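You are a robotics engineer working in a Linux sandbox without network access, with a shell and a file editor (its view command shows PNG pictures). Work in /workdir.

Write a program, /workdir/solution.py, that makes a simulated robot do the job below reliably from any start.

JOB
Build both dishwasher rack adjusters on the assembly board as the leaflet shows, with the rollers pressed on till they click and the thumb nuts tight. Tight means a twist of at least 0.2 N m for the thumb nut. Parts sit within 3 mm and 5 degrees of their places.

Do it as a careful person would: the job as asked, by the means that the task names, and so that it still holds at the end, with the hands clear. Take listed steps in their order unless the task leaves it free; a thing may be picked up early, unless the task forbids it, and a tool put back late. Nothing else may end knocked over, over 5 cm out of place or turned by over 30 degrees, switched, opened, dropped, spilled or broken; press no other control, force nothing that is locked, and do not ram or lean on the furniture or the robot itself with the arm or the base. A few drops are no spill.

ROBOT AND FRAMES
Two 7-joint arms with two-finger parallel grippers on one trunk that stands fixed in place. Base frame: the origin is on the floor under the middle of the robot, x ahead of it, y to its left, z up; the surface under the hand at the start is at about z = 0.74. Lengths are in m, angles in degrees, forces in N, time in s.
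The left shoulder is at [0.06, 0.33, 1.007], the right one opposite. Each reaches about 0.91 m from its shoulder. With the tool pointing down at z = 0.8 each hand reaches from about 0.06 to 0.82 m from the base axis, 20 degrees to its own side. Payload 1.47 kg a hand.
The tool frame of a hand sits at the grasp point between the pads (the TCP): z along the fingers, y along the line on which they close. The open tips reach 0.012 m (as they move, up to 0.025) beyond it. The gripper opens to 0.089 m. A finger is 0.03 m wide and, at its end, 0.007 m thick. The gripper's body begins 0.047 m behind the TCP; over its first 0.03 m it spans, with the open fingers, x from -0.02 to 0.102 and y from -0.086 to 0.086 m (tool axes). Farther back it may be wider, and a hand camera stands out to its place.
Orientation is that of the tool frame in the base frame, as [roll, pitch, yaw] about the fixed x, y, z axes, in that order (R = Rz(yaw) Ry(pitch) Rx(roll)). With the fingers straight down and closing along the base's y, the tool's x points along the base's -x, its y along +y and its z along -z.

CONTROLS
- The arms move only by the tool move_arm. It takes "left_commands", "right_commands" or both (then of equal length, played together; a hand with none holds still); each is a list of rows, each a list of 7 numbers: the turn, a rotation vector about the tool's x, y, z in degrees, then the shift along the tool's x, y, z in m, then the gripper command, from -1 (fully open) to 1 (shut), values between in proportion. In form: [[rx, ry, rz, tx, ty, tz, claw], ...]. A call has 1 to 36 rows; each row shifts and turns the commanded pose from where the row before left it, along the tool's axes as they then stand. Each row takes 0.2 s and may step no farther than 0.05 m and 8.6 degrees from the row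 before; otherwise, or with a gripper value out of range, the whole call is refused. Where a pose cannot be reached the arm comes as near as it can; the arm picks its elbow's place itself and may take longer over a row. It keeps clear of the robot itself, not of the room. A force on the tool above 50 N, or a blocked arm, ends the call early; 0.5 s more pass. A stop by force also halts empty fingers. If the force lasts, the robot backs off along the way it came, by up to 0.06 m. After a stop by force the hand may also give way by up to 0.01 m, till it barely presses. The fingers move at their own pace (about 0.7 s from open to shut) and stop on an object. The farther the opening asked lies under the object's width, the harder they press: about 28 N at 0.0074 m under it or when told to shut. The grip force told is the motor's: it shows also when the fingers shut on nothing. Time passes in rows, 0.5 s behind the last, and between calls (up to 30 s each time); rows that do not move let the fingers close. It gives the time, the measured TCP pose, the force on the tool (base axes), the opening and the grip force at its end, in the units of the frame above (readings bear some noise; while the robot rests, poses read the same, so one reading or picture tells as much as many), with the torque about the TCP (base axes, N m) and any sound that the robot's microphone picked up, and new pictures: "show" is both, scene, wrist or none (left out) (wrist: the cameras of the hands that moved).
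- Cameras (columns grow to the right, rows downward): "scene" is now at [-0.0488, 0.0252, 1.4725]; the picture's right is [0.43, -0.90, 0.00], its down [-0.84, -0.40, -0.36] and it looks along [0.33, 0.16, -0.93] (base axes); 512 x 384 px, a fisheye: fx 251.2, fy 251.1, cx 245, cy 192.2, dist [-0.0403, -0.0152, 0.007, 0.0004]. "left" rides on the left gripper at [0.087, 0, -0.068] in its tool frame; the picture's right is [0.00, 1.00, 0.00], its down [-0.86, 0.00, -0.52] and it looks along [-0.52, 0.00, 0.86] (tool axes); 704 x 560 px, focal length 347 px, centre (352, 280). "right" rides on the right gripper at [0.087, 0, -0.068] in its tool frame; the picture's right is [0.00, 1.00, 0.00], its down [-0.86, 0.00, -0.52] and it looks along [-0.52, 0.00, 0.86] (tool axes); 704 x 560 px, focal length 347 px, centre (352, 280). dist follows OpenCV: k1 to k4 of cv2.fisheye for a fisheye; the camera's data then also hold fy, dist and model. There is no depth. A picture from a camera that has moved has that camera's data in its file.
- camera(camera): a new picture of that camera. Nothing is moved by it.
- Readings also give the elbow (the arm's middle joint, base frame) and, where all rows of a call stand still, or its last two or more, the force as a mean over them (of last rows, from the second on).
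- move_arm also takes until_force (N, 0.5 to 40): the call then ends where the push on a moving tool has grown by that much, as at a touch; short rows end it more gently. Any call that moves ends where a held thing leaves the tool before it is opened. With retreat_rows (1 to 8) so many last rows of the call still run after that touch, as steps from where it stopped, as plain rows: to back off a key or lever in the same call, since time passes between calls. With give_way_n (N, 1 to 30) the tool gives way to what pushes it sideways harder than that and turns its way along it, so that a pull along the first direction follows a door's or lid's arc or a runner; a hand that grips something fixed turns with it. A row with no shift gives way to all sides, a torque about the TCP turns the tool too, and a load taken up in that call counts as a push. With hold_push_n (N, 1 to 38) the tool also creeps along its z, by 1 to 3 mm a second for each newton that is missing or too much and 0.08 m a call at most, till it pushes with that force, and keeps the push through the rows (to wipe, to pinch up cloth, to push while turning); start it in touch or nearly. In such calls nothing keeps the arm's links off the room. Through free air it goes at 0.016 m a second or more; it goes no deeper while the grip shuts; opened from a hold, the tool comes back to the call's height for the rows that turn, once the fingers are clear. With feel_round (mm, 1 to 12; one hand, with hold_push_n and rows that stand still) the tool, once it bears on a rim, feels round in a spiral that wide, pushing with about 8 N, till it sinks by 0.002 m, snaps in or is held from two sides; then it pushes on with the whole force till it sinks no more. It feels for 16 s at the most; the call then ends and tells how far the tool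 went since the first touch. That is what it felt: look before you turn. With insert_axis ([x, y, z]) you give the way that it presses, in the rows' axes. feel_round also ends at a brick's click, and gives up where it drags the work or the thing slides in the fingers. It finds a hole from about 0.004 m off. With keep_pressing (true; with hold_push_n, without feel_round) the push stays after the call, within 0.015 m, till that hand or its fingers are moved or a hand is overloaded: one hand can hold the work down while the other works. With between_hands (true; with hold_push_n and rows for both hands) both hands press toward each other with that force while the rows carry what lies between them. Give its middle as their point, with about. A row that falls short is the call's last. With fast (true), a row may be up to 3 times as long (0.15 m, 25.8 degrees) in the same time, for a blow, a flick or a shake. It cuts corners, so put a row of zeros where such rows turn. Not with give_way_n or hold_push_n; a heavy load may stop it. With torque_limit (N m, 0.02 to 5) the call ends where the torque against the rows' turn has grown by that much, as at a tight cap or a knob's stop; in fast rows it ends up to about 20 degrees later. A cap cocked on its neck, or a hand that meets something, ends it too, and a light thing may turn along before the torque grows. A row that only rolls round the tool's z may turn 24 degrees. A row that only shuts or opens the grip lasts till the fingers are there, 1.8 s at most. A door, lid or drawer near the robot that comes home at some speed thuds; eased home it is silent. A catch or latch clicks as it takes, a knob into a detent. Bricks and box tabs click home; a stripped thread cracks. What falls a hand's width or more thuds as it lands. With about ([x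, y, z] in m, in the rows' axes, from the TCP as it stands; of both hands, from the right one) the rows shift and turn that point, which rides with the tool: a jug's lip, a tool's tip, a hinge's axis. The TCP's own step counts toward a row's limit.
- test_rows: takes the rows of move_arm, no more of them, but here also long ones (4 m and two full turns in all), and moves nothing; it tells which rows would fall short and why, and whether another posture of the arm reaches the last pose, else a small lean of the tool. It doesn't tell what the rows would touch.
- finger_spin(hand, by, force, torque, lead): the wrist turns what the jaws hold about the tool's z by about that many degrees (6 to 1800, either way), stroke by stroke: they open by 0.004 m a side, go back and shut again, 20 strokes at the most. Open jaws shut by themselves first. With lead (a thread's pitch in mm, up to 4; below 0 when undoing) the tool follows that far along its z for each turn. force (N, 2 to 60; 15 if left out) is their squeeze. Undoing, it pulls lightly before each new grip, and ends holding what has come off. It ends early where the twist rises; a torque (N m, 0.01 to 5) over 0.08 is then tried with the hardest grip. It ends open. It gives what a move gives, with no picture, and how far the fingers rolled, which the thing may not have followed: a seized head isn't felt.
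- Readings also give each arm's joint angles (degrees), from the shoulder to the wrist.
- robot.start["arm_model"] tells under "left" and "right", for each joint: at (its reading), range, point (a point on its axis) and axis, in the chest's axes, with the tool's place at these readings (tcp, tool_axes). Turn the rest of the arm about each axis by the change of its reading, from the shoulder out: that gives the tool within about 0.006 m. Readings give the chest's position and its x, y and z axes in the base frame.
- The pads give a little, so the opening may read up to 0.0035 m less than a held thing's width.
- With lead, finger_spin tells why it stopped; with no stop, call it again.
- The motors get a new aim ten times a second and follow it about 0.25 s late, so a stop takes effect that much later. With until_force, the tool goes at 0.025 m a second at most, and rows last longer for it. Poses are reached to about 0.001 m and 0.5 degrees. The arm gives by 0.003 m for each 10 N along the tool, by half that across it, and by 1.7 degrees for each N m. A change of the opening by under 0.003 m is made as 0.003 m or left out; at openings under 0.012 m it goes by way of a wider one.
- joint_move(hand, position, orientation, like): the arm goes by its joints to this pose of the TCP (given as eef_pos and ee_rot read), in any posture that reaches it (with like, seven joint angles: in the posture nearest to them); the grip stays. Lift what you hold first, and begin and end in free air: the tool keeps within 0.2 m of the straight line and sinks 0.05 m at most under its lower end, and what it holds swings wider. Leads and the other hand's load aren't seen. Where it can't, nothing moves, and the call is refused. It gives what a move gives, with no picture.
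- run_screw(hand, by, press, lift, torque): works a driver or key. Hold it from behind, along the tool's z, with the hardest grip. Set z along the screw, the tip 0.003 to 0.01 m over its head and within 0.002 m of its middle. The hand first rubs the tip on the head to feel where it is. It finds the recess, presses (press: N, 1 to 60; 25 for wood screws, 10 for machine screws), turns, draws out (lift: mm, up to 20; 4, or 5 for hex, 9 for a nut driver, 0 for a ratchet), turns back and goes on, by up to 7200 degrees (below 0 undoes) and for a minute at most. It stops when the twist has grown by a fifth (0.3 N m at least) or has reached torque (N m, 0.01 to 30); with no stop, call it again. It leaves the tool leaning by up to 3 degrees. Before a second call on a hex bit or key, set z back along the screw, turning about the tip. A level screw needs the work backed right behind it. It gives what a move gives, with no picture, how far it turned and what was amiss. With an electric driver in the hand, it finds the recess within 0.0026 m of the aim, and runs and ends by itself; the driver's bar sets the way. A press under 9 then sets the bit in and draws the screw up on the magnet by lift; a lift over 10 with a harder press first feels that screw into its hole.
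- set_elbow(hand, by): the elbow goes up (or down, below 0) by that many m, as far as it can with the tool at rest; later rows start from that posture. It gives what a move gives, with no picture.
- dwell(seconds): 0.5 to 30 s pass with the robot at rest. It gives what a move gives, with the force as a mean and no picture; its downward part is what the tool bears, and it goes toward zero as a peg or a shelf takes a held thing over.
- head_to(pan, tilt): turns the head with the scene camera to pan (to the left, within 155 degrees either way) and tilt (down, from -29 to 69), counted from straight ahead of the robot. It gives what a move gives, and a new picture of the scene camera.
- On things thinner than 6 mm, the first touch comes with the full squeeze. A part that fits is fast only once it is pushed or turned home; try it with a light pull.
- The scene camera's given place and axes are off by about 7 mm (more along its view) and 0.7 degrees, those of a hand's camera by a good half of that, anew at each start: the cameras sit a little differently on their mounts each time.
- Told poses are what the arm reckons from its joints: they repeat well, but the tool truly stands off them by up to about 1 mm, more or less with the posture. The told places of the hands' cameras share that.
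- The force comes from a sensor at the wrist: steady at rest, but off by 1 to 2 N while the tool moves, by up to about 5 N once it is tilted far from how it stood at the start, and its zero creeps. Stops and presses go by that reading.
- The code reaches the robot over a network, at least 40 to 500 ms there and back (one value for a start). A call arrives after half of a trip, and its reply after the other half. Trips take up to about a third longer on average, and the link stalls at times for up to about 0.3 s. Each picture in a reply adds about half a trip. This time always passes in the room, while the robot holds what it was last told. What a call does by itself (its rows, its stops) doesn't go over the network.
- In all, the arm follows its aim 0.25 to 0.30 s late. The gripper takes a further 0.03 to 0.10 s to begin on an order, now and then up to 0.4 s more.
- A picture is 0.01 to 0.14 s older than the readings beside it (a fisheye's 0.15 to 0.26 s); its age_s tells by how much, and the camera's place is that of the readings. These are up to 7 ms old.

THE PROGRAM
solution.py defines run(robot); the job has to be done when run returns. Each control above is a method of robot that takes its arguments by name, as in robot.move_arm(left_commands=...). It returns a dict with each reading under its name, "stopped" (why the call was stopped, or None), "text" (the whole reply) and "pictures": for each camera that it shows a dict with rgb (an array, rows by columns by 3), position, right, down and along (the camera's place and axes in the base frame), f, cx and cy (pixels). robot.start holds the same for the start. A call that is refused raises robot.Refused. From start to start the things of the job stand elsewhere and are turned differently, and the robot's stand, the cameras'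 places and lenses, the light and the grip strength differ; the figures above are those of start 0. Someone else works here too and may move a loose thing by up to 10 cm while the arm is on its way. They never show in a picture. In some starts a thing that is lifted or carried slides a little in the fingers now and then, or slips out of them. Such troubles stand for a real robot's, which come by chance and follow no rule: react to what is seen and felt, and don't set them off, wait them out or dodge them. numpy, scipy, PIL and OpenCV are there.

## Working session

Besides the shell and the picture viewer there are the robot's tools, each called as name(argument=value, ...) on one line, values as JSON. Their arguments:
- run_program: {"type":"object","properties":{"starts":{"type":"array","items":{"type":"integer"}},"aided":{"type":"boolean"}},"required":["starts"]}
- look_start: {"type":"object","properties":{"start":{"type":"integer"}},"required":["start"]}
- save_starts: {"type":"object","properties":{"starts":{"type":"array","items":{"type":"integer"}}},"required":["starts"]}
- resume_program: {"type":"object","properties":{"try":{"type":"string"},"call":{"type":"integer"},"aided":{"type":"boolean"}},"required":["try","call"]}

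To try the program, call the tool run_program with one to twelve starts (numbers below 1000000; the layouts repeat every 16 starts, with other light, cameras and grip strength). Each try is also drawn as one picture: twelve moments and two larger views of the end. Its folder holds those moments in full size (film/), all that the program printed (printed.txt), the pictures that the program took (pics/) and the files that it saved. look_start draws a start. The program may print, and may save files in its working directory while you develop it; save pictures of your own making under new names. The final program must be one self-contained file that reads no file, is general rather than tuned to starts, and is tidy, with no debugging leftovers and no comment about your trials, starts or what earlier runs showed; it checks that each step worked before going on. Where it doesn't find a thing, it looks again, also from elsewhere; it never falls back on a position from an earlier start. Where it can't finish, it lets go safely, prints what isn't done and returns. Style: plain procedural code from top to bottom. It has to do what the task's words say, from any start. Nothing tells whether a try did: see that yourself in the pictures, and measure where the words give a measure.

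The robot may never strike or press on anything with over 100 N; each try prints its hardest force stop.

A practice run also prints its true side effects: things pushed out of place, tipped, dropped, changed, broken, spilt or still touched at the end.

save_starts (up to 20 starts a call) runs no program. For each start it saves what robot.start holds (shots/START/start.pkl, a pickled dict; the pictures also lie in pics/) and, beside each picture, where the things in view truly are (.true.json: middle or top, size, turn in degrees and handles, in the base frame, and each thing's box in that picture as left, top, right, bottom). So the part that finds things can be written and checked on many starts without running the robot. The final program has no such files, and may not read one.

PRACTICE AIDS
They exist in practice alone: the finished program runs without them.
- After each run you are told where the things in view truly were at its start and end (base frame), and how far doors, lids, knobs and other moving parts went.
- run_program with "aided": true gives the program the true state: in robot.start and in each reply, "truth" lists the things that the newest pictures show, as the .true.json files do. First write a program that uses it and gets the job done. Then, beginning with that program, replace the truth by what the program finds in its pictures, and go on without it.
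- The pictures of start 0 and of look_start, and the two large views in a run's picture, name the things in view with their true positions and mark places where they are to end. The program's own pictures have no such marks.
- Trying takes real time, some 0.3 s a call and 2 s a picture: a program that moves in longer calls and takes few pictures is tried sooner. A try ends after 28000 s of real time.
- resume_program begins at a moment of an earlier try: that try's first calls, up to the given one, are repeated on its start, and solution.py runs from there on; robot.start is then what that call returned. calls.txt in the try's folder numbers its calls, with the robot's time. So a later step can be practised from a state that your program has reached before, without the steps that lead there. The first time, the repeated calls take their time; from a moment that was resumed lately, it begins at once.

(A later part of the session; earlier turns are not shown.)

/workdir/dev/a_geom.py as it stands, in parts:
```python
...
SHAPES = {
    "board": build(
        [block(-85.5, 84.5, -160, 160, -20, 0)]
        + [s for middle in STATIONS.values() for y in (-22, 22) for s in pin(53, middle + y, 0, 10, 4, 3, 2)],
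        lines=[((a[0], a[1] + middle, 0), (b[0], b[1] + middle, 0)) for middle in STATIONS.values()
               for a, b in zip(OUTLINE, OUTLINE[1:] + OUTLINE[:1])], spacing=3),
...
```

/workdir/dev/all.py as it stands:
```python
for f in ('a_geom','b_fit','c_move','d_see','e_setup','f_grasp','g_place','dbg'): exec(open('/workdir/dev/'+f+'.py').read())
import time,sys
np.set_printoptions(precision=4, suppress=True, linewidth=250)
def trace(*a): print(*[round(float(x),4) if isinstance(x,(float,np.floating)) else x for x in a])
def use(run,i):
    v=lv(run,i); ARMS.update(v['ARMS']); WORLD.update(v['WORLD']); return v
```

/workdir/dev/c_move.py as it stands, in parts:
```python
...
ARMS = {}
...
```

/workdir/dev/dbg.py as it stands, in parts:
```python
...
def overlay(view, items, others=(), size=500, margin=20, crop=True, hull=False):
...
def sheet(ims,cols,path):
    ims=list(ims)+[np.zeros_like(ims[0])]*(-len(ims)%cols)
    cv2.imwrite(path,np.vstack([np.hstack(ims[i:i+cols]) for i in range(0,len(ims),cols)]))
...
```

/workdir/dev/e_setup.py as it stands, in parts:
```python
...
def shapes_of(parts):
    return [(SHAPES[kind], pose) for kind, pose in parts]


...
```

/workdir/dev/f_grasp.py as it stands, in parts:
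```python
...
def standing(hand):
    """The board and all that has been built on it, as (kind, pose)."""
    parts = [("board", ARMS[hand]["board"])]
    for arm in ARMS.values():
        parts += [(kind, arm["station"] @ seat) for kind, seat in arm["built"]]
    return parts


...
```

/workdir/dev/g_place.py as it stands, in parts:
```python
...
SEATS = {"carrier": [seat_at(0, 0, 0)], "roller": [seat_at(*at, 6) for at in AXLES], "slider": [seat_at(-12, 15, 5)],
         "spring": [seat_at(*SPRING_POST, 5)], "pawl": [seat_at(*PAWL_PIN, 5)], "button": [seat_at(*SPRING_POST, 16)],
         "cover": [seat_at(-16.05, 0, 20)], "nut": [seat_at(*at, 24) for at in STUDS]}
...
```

```bash
cd /workdir/runs; for k in pawl slider spring button cover; do echo $k; grep -H "placed $k" 018_*/trace.txt | sed 's/018_start//; s/.trace.txt:[0-9]*s c[0-9]* / /; s/placed [a-z]* //' | tr -d '[]' | awk '{printf "%s/%s: %.2f (%.1f %.1f %.1f) (%.1f %.1f %.1f) | ", $1,$2,$3,$4,$5,$6,$7,$8,$9; if(NR%4==0) print ""}'; echo; done; grep -h "held pawl" 018_*/trace.txt | cut -c1-100 | head -14; grep -h strokes 018_*/trace.txt | awk '{print $5,$6,$7}' | tr '\n' ';'; grep -h -B4 " nut [0-9.]* [0-9.]* " 018_start5/trace.txt | tail -32 | cut -c1-150
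```

```text
pawl
0/p54: 0.96 (-0.6 -0.1 -0.3) (-0.0 -0.5 0.2) | 0/p88: 0.96 (-0.4 -0.3 -0.1) (-0.4 -0.5 -1.7) | 1/p54: 0.97 (-0.5 0.2 0.0) (0.0 -0.2 1.0) | 11/p54: 0.90 (-0.1 -0.1 0.6) (-0.2 0.1 -0.4) | 
13/p54: 0.92 (-0.4 0.0 0.1) (0.0 -0.0 -1.2) | 13/p89: 0.90 (-0.4 -0.0 -0.2) (-0.2 -0.3 -1.8) | 14/p57: 0.84 (0.2 0.0 0.3) (0.0 0.3 1.0) | 14/p92: 0.91 (-0.5 0.4 -0.4) (-0.3 -0.3 0.9) | 
4/p54: 0.94 (-0.2 0.1 0.2) (0.1 -0.1 0.6) | 4/p88: 0.90 (-0.4 0.2 -0.5) (-0.5 -0.4 -0.1) | 5/p54: 0.87 (-0.1 -0.2 -0.2) (-0.0 0.0 1.6) | 7/p54: 0.95 (-0.2 -0.1 0.1) (0.0 -0.0 -0.2) | 

slider
0/p46: 0.98 (-0.2 0.3 -0.7) (0.4 0.1 -0.0) | 0/p84: 0.96 (-0.1 0.5 -0.1) (-0.1 -0.2 0.2) | 1/p46: 0.97 (0.1 0.1 -0.4) (0.4 -0.1 0.0) | 1/p87: 0.95 (0.2 0.3 -0.2) (-0.1 -0.0 -0.1) | 
11/p46: 1.00 (-0.1 0.1 -0.3) (0.5 0.1 -0.1) | 13/p46: 1.00 (-0.6 -0.4 -0.2) (0.5 -0.1 0.1) | 13/p85: 0.89 (0.3 0.0 -0.1) (0.2 0.0 -0.2) | 14/p49: 1.00 (-0.3 -0.1 -0.7) (0.4 0.2 -0.1) | 
14/p88: 0.95 (0.3 -0.4 -0.0) (0.1 0.0 -0.1) | 4/p46: 1.00 (-0.0 -0.2 -1.0) (0.2 0.2 0.1) | 4/p84: 0.98 (-0.5 0.1 -0.7) (-0.1 0.0 -0.2) | 5/p46: 1.00 (0.2 0.4 -0.8) (0.5 0.0 0.2) | 
7/p46: 0.99 (0.1 -0.1 -0.3) (0.3 0.0 0.0) | 8/p46: 1.00 (-0.1 0.3 -0.2) (0.5 -0.1 0.4) | 
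spring
0/p50: 0.94 (-0.0 0.0 -0.2) (0.1 0.0 -0.0) | 0/p92: 0.80 (-0.3 0.8 0.3) (0.2 -0.0 -0.0) | 1/p50: 0.64 (-0.2 0.3 -0.0) (0.1 0.1 -0.0) | 11/p50: 0.76 (-0.2 -0.1 0.3) (-0.2 0.2 0.0) | 
13/p50: 0.80 (-0.7 -0.2 0.2) (-0.1 -0.2 -0.0) | 13/p93: 0.63 (0.2 -0.1 0.6) (0.1 0.1 -0.0) | 14/p53: 0.93 (0.1 0.7 -0.4) (-0.0 0.1 0.0) | 14/p96: 0.83 (-0.0 -0.0 -0.1) (0.3 0.1 -0.0) | 
4/p50: 0.96 (0.2 0.6 -0.8) (-0.2 0.0 -0.0) | 4/p92: 0.87 (0.1 0.1 -0.1) (0.0 0.1 -0.0) | 5/p50: 0.93 (0.4 0.4 -0.6) (-0.1 0.1 -0.0) | 7/p50: 0.79 (-0.6 -0.1 1.0) (-0.1 0.1 0.0) | 
8/p50: 0.77 (-0.8 -0.2 1.1) (-0.1 -0.1 0.0) | 
button
0/p58: 0.69 (0.3 -0.2 -0.2) (0.1 0.0 -0.0) | 0/p96: 0.73 (-0.1 -0.3 0.5) (0.1 -0.0 0.0) | 1/p58: 0.61 (-0.1 0.3 -0.4) (-0.1 -0.1 -0.0) | 11/p58: 0.77 (-0.2 -0.6 -0.5) (0.1 0.2 -0.0) | 
13/p58: 0.70 (-0.2 -0.6 -0.1) (0.0 -0.0 0.0) | 13/p97: 0.48 (-0.1 -0.1 -0.2) (0.3 -0.0 0.0) | 14/p61: 0.74 (-0.3 -0.5 -0.1) (0.0 -0.1 0.0) | 14/p100: 0.70 (-0.3 0.4 0.3) (0.0 -0.1 0.0) | 
4/p58: 0.75 (0.2 0.4 0.1) (0.1 0.0 -0.0) | 4/p96: 0.74 (0.1 -0.2 0.1) (0.0 0.1 -0.0) | 5/p58: 0.66 (-0.1 -0.6 -0.5) (-0.0 -0.0 -0.0) | 7/p58: 0.73 (-0.1 0.5 -0.1) (-0.0 -0.0 -0.0) | 

cover
0/p62: 0.94 (0.2 0.3 0.2) (-0.1 0.5 -0.5) | 0/p100: 0.93 (0.7 0.2 0.4) (0.1 0.3 0.2) | 1/p62: 0.90 (0.0 0.0 -0.1) (-0.1 0.3 -0.3) | 11/p62: 0.89 (0.4 -0.2 0.5) (0.3 -0.2 0.3) | 
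13/p62: 0.91 (0.1 0.3 -0.4) (-0.1 0.4 0.4) | 13/p101: 0.90 (0.8 0.2 0.6) (0.3 0.2 -0.0) | 14/p65: 0.91 (0.9 -0.8 0.1) (0.1 0.4 0.1) | 14/p104: 0.93 (0.6 -0.2 0.7) (0.1 -0.3 0.1) | 
4/p62: 0.95 (0.5 -0.2 0.4) (0.1 0.4 0.1) | 4/p100: 0.92 (0.4 0.2 0.1) (0.1 -0.0 0.3) | 5/p62: 0.93 (0.2 0.0 0.0) (-0.3 0.1 0.1) | 7/p62: 0.92 (0.3 0.5 -0.0) (-0.2 0.4 0.2) | 

345s c222 p53   held pawl 0.7939 [-0.07 -0.04 0.01] [0.50 0.49 2.47]
724s c427 p87   held pawl 0.7721 [0.09 -0.02 0.01] [0.37 0.25 -0.36]
431s c239 p53   held pawl 0.7661 [-0.08 -0.06 0.00] [0.11 -0.04 0.18]
437s c239 p53   held pawl 0.7445 [-0.06 -0.03 -0.01] [-0.31 0.08 0.15]
371s c238 p53   held pawl 0.7185 [-0.07 -0.03 -0.01] [-0.24 -0.37 1.04]
773s c459 p88   held pawl 0.5971 [-0.08 0.02 -0.01] [-0.03 -0.42 1.37]
415s c235 p56   held pawl 0.7123 [-0.05 -0.01 -0.01] [-0.15 -0.11 1.47]
851s c451 p91   held pawl 0.6667 [-0.07 -0.17 -0.00] [0.33 0.47 1.96]
366s c227 p53   held pawl 0.7463 [-0.01 -0.05 0.01] [-0.21 0.05 0.38]
749s c434 p87   held pawl 0.8201 [0.17 -0.05 0.01] [-0.12 0.30 2.65]
436s c228 p53   held pawl 0.5755 [-0.27 -0.05 -0.02] [0.0355 0.0219 0.9339]
459s c241 p53   held pawl 0.8382 [-0.01 0.04 0.01] [-0.00 0.08 1.25]
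5 50 -90;0 90 -90;5 90 -55;30 15 -70;5 55 -90;20 35 -85;0 90 -90;5 45 -90;0 90 -90;5 90 -50;0 90 -90;20 35 -85;0 90 -90;0 90 -90;0 90 -90;5 50 -90;0 90 -90;5 90 -50;25 35 -80;0 90 -90;540s c290 p66   station 0.7972 [0.45 -0.33 0.07] -0.1015
540s c290 p66 nut 0 0.7532 [0.06 -0.09 4.06] [18.5, 60.5, 20.8, 53.2, -46.2, 63.2, 82.1]
--
556s c295 p66   stroke 0.9577 False [-0.02 0.17 2.14] -4.247e-05 0.0253 [-0.15 0.05 -0.39]
562s c297 p66   stroke 1.277 False [0.35 -0.10 1.70] -0.01049 0.0256 [0.15 -0.35 -0.07]
564s c299 p67   board 0.888 [-0.19 0.51 0.04] 0.0859
564s c299 p67   station 0.6193 [0.75 2.45 0.01] -1.814
564s c299 p67 nut 1.277 0.6753 [0.16 -0.38 4.40] [18.9, 60.6, 19.9, 52.9, -45.0, 63.0, 81.8]
--
581s c304 p67   stroke 2.237 False [-0.99 -3.03 2.47] 0.02427 0.0256 [-1.45 -2.88 0.09]
587s c306 p67   stroke 2.557 False [-2.30 -1.84 1.72] 0.02186 0.0253 [-1.55 -2.48 0.01]
590s c308 p68   board 0.8862 [-1.49 0.91 0.10] 0.5829
590s c308 p68   station 0.7671 [-0.02 -0.57 -0.00] 0.47
590s c308 p68 nut 2.557 0.6753 [0.02 -0.20 2.58] [21.0, 59.8, 14.9, 53.6, -40.3, 61.5, 80.4]
--
605s c313 p68   stroke 3.518 False [-1.35 -2.19 2.18] 0.01241 0.0259 [-1.39 -2.76 -0.23]
611s c315 p68   stroke 3.838 False [-2.86 -2.00 1.95] 0.02102 0.0259 [-1.59 -2.76 -0.01]
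614s c317 p69   board 0.8997 [-1.55 0.95 0.19] 0.5262
614s c317 p69   station 0.7639 [0.15 0.06 -0.01] -0.02584
614s c317 p69 nut 3.838 0.6429 [0.04 -0.21 1.66] [23.7, 57.9, 8.5, 56.6, -34.7, 58.3, 79.2]
--
630s c322 p69   stroke 4.799 False [-2.78 -1.93 1.66] 0.03005 0.0253 [-1.57 -3.08 -0.55]
636s c324 p69   stroke 5.119 False [-2.80 -2.00 1.60] 0.05095 0.0256 [-1.97 -3.08 -0.23]
639s c326 p70   board 0.8994 [-1.93 0.60 0.02] 0.6105
639s c326 p70   station 0.7535 [-0.02 -0.03 0.01] -0.1017
639s c326 p70 nut 5.119 0.7597 [0.04 -0.11 0.32] [24.7, 57.4, 6.5, 57.4, -33.1, 57.7, 78.8]
--
654s c331 p70 !! move_arm stopped in row 9 (left hand): the torque grew by the amount asked; the commanded pose is now the measured one []
654s c331 p70   stroke 6.078 True [-2.64 -1.65 1.78] 0.05206 0.0253 [-1.67 -2.26 -0.36]
657s c333 p71   board 0.8857 [-1.17 1.05 0.01] 0.6252
657s c333 p71   station 0.7986 [-0.17 -0.11 0.03] 0.04678
657s c333 p71 nut 6.078 0.719 [0.0432 0.0053 -0.7990] [24.5, 56.7, 7.0, 58.6, -33.3, 57.6, 79.0]
```

```bash
cd /workdir/dev; python - <<'E'
exec(open('/workdir/dev/all.py').read())
import re
ims=[]
for s in (0,1,4,5,13,14):
    run='018_start%d'%s
    i=int(re.search(r'p(\d+) placed pawl',open('/workdir/runs/%s/trace.txt'%run).read())[1])
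    v=use(run,i); arm=ARMS[v['hand']]
    ims.append(overlay(v,[(SHAPES['pawl'],arm['station']@SEATS['pawl'][0])],shapes_of(standing(v['hand'])[1:]),size=560,margin=35))
sheet(ims,3,'/tmp/s.png')
E
```

```text
(no output)
```

View /tmp/s.png

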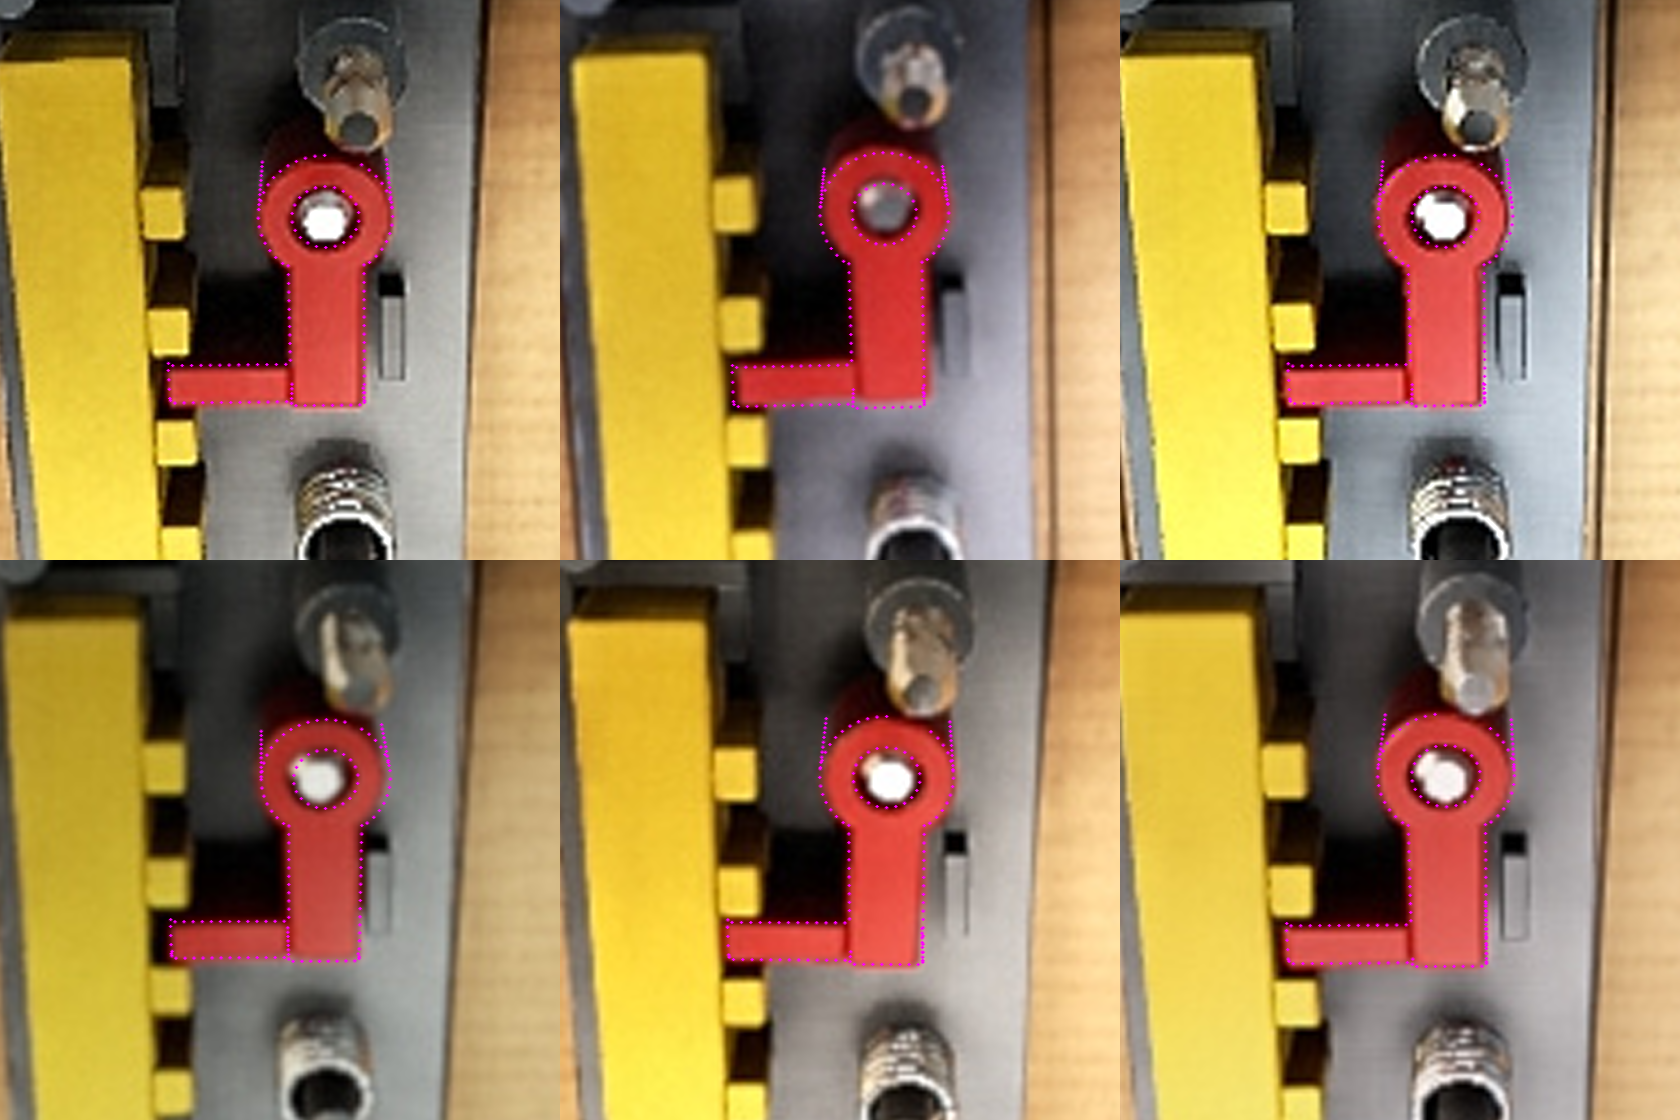

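```bash
cd /workdir/dev; wc -l *.py mk.sh; cat mk.sh; cat a_geom.py b_fit.py
```

```text
  192 a_geom.py
    6 all.py
  121 b_fit.py
   85 ba.py
   43 base.py
  181 c_move.py
   16 cam.py
  133 d_see.py
   32 dbg.py
  155 e_setup.py
  160 f_grasp.py
  205 g_place.py
   50 h_run.py
   27 ortho.py
   11 show.py
   17 t1.py
   42 t2.py
   26 t3.py
   56 trace.py
   23 x1.py
   20 x2.py
    9 x3.py
   25 z_test.py
    8 mk.sh
 1643 total
#!/bin/bash
set -e
# mk.sh [state.pkl [extra.py]]
cd /workdir/dev
cat a_geom.py b_fit.py c_move.py d_see.py e_setup.py f_grasp.py g_place.py h_run.py trace.py > ../solution.py
if [ -n "$1" ] && [ "$1" != "-" ]; then test -f /workdir/runs/$1 || { echo "BAD CHECKPOINT"; echo "raise SystemExit" > ../solution.py; exit 1; }; echo "_STATE = '$(base64 -w0 /workdir/runs/$1)'" >> ../solution.py; fi
if [ -n "$2" ]; then cat $2 >> ../solution.py; fi
python -m py_compile ../solution.py && rm -rf ../__pycache__
"""Builds two dishwasher rack adjusters on the assembly board, step by step as the leaflet shows."""
import itertools

import cv2
import numpy as np
from scipy.optimize import least_squares
from scipy.spatial import ConvexHull
from scipy.spatial.transform import Rotation

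MM = 0.001
UP = np.array([0.0, 0.0, 1.0])


# ---------------------------------------------------------------- frames

def frame(position=(0, 0, 0), turn=(0, 0, 0)):
    """A 4 x 4 pose from a position and a rotation vector in degrees."""
    pose = np.eye(4)
    pose[:3, :3] = Rotation.from_rotvec(turn, degrees=True).as_matrix()
    pose[:3, 3] = position
    return pose


def flat(x, y, z, yaw=0.0):
    return frame((x, y, z), (0, 0, yaw))


def inverse(pose):
    return np.linalg.inv(pose)


def carry(pose, points):
    return np.asarray(points, float) @ pose[:3, :3].T + pose[:3, 3]


def shifted(pose, shift):
    return frame(shift) @ pose


def raised(pose, height):
    return shifted(pose, UP * height)


def turned(pose, turn, centre):
    """The pose turned about a point by a rotation vector in base axes."""
    return frame(centre, turn) @ frame(-np.asarray(centre)) @ pose


def turn_of(pose):
    return Rotation.from_matrix(pose[:3, :3]).as_rotvec(degrees=True)


def wrap(angle):
    return (angle + 180.0) % 360.0 - 180.0


def yaw_of(pose):
    return np.degrees(np.arctan2(pose[1, 0] - pose[0, 1], pose[0, 0] + pose[1, 1]))


def lean_of(pose):
    return np.degrees(np.arccos(np.clip(pose[2, 2], -1, 1)))


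def apart(a, b):
    """Level distance between two poses."""
    return np.linalg.norm(a[:2, 3] - b[:2, 3])


# ---------------------------------------------------------------- shapes of the things (mm)

def block(x0, x1, y0, y1, z0, z1):
    return {"corners": np.array(list(itertools.product((x0, x1), (y0, y1), (z0, z1)))) * MM, "block": True}


def circle(x, y, z, radius, count):
    angle = np.arange(count) * 2 * np.pi / count
    out = np.stack([np.cos(angle), np.sin(angle), 0 * angle], 1)
    return (np.array([x, y, z]) + radius * out) * MM, np.cross(UP, out)


def drum(x, y, z0, z1, r0, r1=None):
    r1 = r0 if r1 is None else r1
    corners = np.vstack([circle(x, y, z0, r0, 16)[0], circle(x, y, z1, r1, 16)[0]])
    return {"corners": corners, "drum": (x, y, z0, z1, r0, r1)}


def stroke(a, b, spacing):
    """Points along a straight edge, with its direction."""
    length = np.linalg.norm(b - a)
    count = max(1, int(length / spacing))
    share = (np.arange(count) + 0.5) / count
    return a + np.outer(share, b - a), np.tile((b - a) / length, (count, 1))


def depth_outside(shape, points):
    """How far each point lies outside the shape (below 0: inside), in the shape's frame."""
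    planes = shape["planes"]
    return np.maximum.reduceat(points @ planes[:, :3].T + planes[:, 3], shape["first"], axis=1).min(1)


def build(solids, holes=(), lines=(), spacing=1.5):
    """A shape: convex solids, the edges that show on them, and lines printed on it."""
    planes = [np.unique(ConvexHull(s["corners"]).equations.round(7), axis=0) for s in solids]
    shape = {"solids": solids, "planes": np.vstack(planes),
             "first": np.cumsum([0] + [len(p) for p in planes[:-1]]),
             "corners": np.vstack([s["corners"] for s in solids])}
    edges = [(np.zeros((0, 3)), np.zeros((0, 3)))]

    def add_edge(points, along, one, other):
        side = 0.15 * MM * (one - other)
        keep = (depth_outside(shape, points + side) > 0) == (depth_outside(shape, points - side) > 0)
        edges.append((points[keep], along[keep]))

    for solid in solids:
        corners = solid["corners"]
        if "block" in solid:
            for a, b in itertools.combinations(corners, 2):
                if np.sum(a != b) == 1:
                    outward = np.diag(np.sign(a - corners.mean(0)))[a == b]
                    add_edge(*stroke(a, b, spacing * MM), *outward)
        elif "drum" in solid:
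            x, y, z0, z1, r0, r1 = solid["drum"]
            for z, radius, end in ((z0, r0, -UP), (z1, r1, UP)):
                points, along = circle(x, y, z, radius, max(12, int(6.3 * radius / spacing)))
                add_edge(points, along, np.cross(along, UP), end)
    edges += [circle(*hole, max(16, int(6.3 * hole[3] / spacing))) for hole in holes]
    printed = [stroke(np.array(a) * MM, np.array(b) * MM, spacing * MM) for a, b in lines]
    shape["points"] = np.vstack([points for points, _ in edges + printed])
    shape["along"] = np.vstack([along for _, along in edges + printed])
    shape["printed"] = np.arange(len(shape["points"])) >= sum(len(points) for points, _ in edges)
    shape["height"] = shape["corners"][:, 2].max()
    shape["radius"] = np.linalg.norm(shape["corners"][:, :2], axis=1).max()
    return shape


def pin(x, y, z0, z1, radius, chamfer, tip):
    return [drum(x, y, z0, z1 - chamfer, radius), drum(x, y, z1 - chamfer, z1, radius, tip)]


STATIONS = {"left": 78, "right": -78}
AXLES = ((51, 50), (51, -50))
STUDS = ((24.85, -14), (-60.2, -14))
PAWL_PIN = (8.35, -11)
SPRING_POST = (-36.1, -13)
OUTLINE = ((71, 72), (71, -72), (31, -72), (31, -30), (-71, -30), (-71, 30), (31, 30), (31, 72))

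SHAPES = {
    "board": build(
        [block(-85.5, 84.5, -160, 160, -20, 0)]
        + [s for middle in STATIONS.values() for y in (-22, 22) for s in pin(53, middle + y, 0, 10, 4, 3, 2)],
        lines=[((a[0], a[1] + middle, 0), (b[0], b[1] + middle, 0)) for middle in STATIONS.values()
               for a, b in zip(OUTLINE, OUTLINE[1:] + OUTLINE[:1])], spacing=3),
    "tray": build([block(-160, 160, -120, -116.5, 0, 10), block(-160, 160, 116.5, 120, 0, 10),
                   block(-160, -156.5, -120, 120, 0, 10), block(156.5, 160, -120, 120, 0, 10)], spacing=5),
    "tray outline": build([block(-160, 160, -120, 120, 9.5, 10)], spacing=5),
    "carrier": build(
        [block(33, 69, -70, 70, 0, 5), block(-69, 33, -28, 28, 0, 5), block(-53.6, 29.6, 22.6, 25.8, 5, 11),
         block(-53.6, -50.6, 4.4, 22.6, 5, 11), block(26.6, 29.6, 4.4, 22.6, 5, 11),
         block(-50.6, -42, 4.4, 7.4, 5, 11), block(18, 26.6, 4.4, 7.4, 5, 11), block(-15.5, -5.5, -20, -17, 5, 11),
         drum(-62.1, 22, 5, 20, 3), drum(34, 20, 5, 20, 3)]
        + pin(*PAWL_PIN, 5, 19, 3, 1, 2) + pin(*SPRING_POST, 5, 23, 3, 0.8, 2.2)
        + [s for at in AXLES for s in [drum(*at, 5, 6, 7)] + pin(*at, 6, 18.2, 3.9, 1.2, 2.7)]
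        + [s for at in STUDS for s in [drum(*at, 5, 20, 5.5)] + pin(*at, 20, 36.2, 3, 1, 2)],
        holes=[(53, 22, 5, 4.5), (53, -22, 5, 4.5)], spacing=2),
    "roller": build([drum(0, 0, 1.2, 8, 15.2, 12.3), drum(0, 0, 8, 15.6, 12.3, 15.1)], spacing=1),
    "slider": build([block(-38, 38, -7, 7, 0, 14)]
                    + [block(x - 3, x + 3, -11.5, -7, 0, 14) for x in (-21, -7, 7, 21)]),
    "pawl": build([drum(0, 0, 0, 14, 7), block(-22.7, -3, -4, 4, 0, 14),
                   block(-22.2, -17.5, 4, 17.3, 0, 14)], holes=[(0, 0, 14, 3.5)], spacing=1),
    "spring": build([drum(0, 0, 0.5, 11, 5.8)], holes=[(0, 0, 11, 4.4)], spacing=0.7),
    "button": build([drum(0, 0, 0, 2.5, 10), drum(0, 0, 2.5, 16.6, 7.8, 7.1)], spacing=1),
    "cover": build([block(-53, 53, -28, 28, 0, 4), block(-31.4, 31.4, 9.2, 20.8, 4, 16)],
                   holes=[(41, -14, 4, 3.8), (-44.2, -14, 4, 3.8), (-20.2, -13, 4, 8.8)]),
    "nut": build([drum(0, 0, 0, 3, 8), drum(0, 0, 3, 15, 5.8), drum(0, 0, 15, 24, 12.9)],
                 holes=[(0, 0, 24, 3.2)], spacing=1),
}


def tip_depth(opening):
    """How far the finger tips reach beyond the TCP: the fingers swing on links."""
    return np.sqrt(0.055 ** 2 - (opening / 2 - 0.0089) ** 2) - 0.030


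def fingers(opening):
    """The two fingers and their links as a shape in the tool's frame."""
    half, tip = opening / 2 / MM, tip_depth(opening) / MM
    sections = (((15.5, half, half + 7.5, tip), (15.5, half, half + 13, tip - 42)),
                ((17, half + 5, half + 20, tip - 37), (19, half, half + 28, tip - 48), (20, 0, 66, -60)))
    return build([{"corners": np.array([(sx * x, side * y, z) for x, y0, y1, z in cuts
                                        for y in (y0, y1) for sx in (-1, 1)]) * MM}
                  for cuts in sections for side in (-1, 1)])


# ---------------------------------------------------------------- fitting shapes to pictures

def project(view, points):
    local = (points - view["camera"][:3, 3]) @ view["camera"][:3, :3]
    return local[..., :2] / np.maximum(local[..., 2:], 0.01) * view["f"] + view["centre"]


def on_level(view, pixels, z):
    """Where the rays through these pixels meet the level z."""
    slope = (np.asarray(pixels, float) - view["centre"]) / view["f"]
    rays = np.concatenate([slope, np.ones_like(slope[..., :1])], -1) @ view["camera"][:3, :3].T
    eye = view["camera"][:3, 3]
    return eye + rays * ((z - eye[2]) / np.minimum(rays[..., 2:], -0.05))


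def sample(image, pixels):
    pixels = pixels.astype(np.float32)
    return cv2.remap(image, pixels[..., 0], pixels[..., 1], cv2.INTER_LINEAR, borderMode=cv2.BORDER_REPLICATE)


def hidden(shape, pose, points, eye, slack):
    """Which points the shape hides from the eye, with its faces moved outward by slack."""
    back = inverse(pose)
    planes = shape["planes"]
    at_point = carry(back, points) @ planes[:, :3].T + planes[:, 3] - slack
    slope = carry(back, eye) @ planes[:, :3].T + planes[:, 3] - slack - at_point
    crossing = -at_point / np.where(np.abs(slope) < 1e-12, 1e-12, slope)
    enter = np.maximum.reduceat(np.where(slope <= -1e-12, crossing, 0.0), shape["first"], axis=1)
    leave = np.minimum.reduceat(np.where(slope > -1e-12, crossing, 1.0), shape["first"], axis=1)
    return (np.maximum(enter, 0) < np.minimum(leave, 1)).any(1)


def visible_edges(view, shape, pose, others, margin=6):
    """The edge points that show in the picture: their places on the shape, pixels, normals and kind."""
    eye = view["camera"][:3, 3]
    local_eye = carry(inverse(pose), eye)
    edges = [(shape["points"], shape["along"])]
    for solid in shape["solids"]:
        if "drum" in solid and solid["drum"][3] - solid["drum"][2] >= 2.5:
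            x, y, z0, z1, r0, r1 = np.array(solid["drum"]) * MM
            toward = local_eye[:2] - (x, y)
            radius_at_eye = r0 + (r1 - r0) * (local_eye[2] - z0) / (z1 - z0)
            if abs(radius_at_eye) < 0.8 * np.linalg.norm(toward):
                for side in (-1, 1):
                    angle = np.arctan2(toward[1], toward[0]) + side * np.arccos(radius_at_eye / np.linalg.norm(toward))
                    out = np.array([np.cos(angle), np.sin(angle), 0])
                    edges.append(stroke((x, y, z0) + r0 * out, (x, y, z1) + r1 * out, 1.2 * MM))
    points = np.vstack([p for p, _ in edges])
    along = np.vstack([a for _, a in edges])
    printed = np.pad(shape["printed"], (0, len(points) - len(shape["printed"])))
    world = carry(pose, points)
    pixels = project(view, world)
    step = project(view, carry(pose, points + along * 0.2 * MM)) - pixels
    normals = step[:, ::-1] * (1, -1) / (np.linalg.norm(step, axis=1, keepdims=True) + 1e-9)
    keep = np.flatnonzero(((pixels > margin) & (pixels < 2 * view["centre"] - margin)).all(1))
    blockers = [(shape, pose, -0.12 * MM), (view["fingers"], view["tool"], 0.3 * MM)]
    for blocker, place, slack in blockers + [(s, p, 0.3 * MM) for s, p in others]:
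        if len(keep):
            keep = keep[~hidden(blocker, place, world[keep], eye, slack)]
    return points[keep], pixels[keep], normals[keep], printed[keep]


def edge_strength(view, pixels, normals, printed, reach):
    """Offsets along the normals, and how strongly an edge (or a dark printed line) shows at each."""
    offsets = np.arange(-np.ceil(reach) - 2, np.ceil(reach) + 2.1, 0.5)
    spots = pixels[:, None] + offsets[None, :, None] * normals[:, None]
    sideways = (normals[:, ::-1] * (1, -1))[:, None]
    colours = sum(sample(view["smooth"], spots + k * sideways) for k in (-1, 0, 1)) / 3
    step = np.linalg.norm(colours[:, 5:-3] - colours[:, 3:-5], axis=2)
    grey = colours.sum(2)
    line = np.maximum(grey[:, 8:] + grey[:, :-8] - 2 * grey[:, 4:-4], 0) / 4
    return offsets[4:-4], np.where(printed[:, None], line, step)


def match_edges(view, shape, pose, others, reach):
    """Pairs each visible edge point with the nearest clear edge in the picture."""
    points, pixels, normals, printed = visible_edges(view, shape, pose, others)
    if len(points) == 0:
        return points, pixels, normals, np.zeros(0)
    offsets, strength = edge_strength(view, pixels, normals, printed, reach + 1)
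    inner = strength[:, 1:-1]
    peaks = np.where((inner >= strength[:, :-2]) & (inner > strength[:, 2:]), inner, 0)
    best = np.argmax(np.sqrt(peaks) * np.exp(-0.7 * (offsets[1:-1] / reach) ** 2), axis=1) + 1
    rows = np.arange(len(points))
    before, top, after = (strength[rows, best + k] for k in (-1, 0, 1))
    fraction = np.clip((after - before) / np.maximum(2 * (2 * top - before - after), 1e-6), -0.5, 0.5)
    found = pixels + normals * (offsets[best] + 0.5 * fraction)[:, None]
    return points, found, normals, np.clip((peaks[rows, best - 1] - 3) / 15, 0, 1)


def fit(view, shape, pose, spread, others=(), reach=5.0, axes=np.eye(4), pivot=None):
    """Moves the shape onto its edges in the picture.

    spread tells how far it may be off: three shifts (mm) and three turns (degrees) in the given axes.
    Returns the pose and the share of its visible edges that the picture bears out.
    """
    base = frame(pose[:3, 3] if pivot is None else pivot)
    base[:3, :3] = axes[:3, :3]
    local, scale = inverse(base) @ pose, np.array(spread, float) * ([MM] * 3 + [1] * 3)

    def placed(change):
        return base @ frame(*np.split(change * scale, 2)) @ local

    change, support = np.zeros(6), 0.0
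    for width in np.geomspace(reach, 1.5, 5):
        points, found, normals, weight = match_edges(view, shape, placed(change), others, width)
        if len(points) < 12:
            return pose, 0.0

        def misfit(change):
            return ((project(view, carry(placed(change), points)) - found) * normals).sum(1)

        for narrowing in (1.0, 0.6, 0.35):
            error = misfit(change)
            slopes = np.stack([misfit(change + step) - error for step in np.eye(6) * 0.01], 1) / 0.01
            trust = 0.5 * weight / (1 + (error / (width * narrowing)) ** 2) ** 2
            change -= np.linalg.solve(slopes.T * trust @ slopes + np.eye(6), slopes.T * trust @ error + change)
        support = np.mean((np.abs(misfit(change)) < 1.0) & (weight > 0.15))
    return placed(change), support
```

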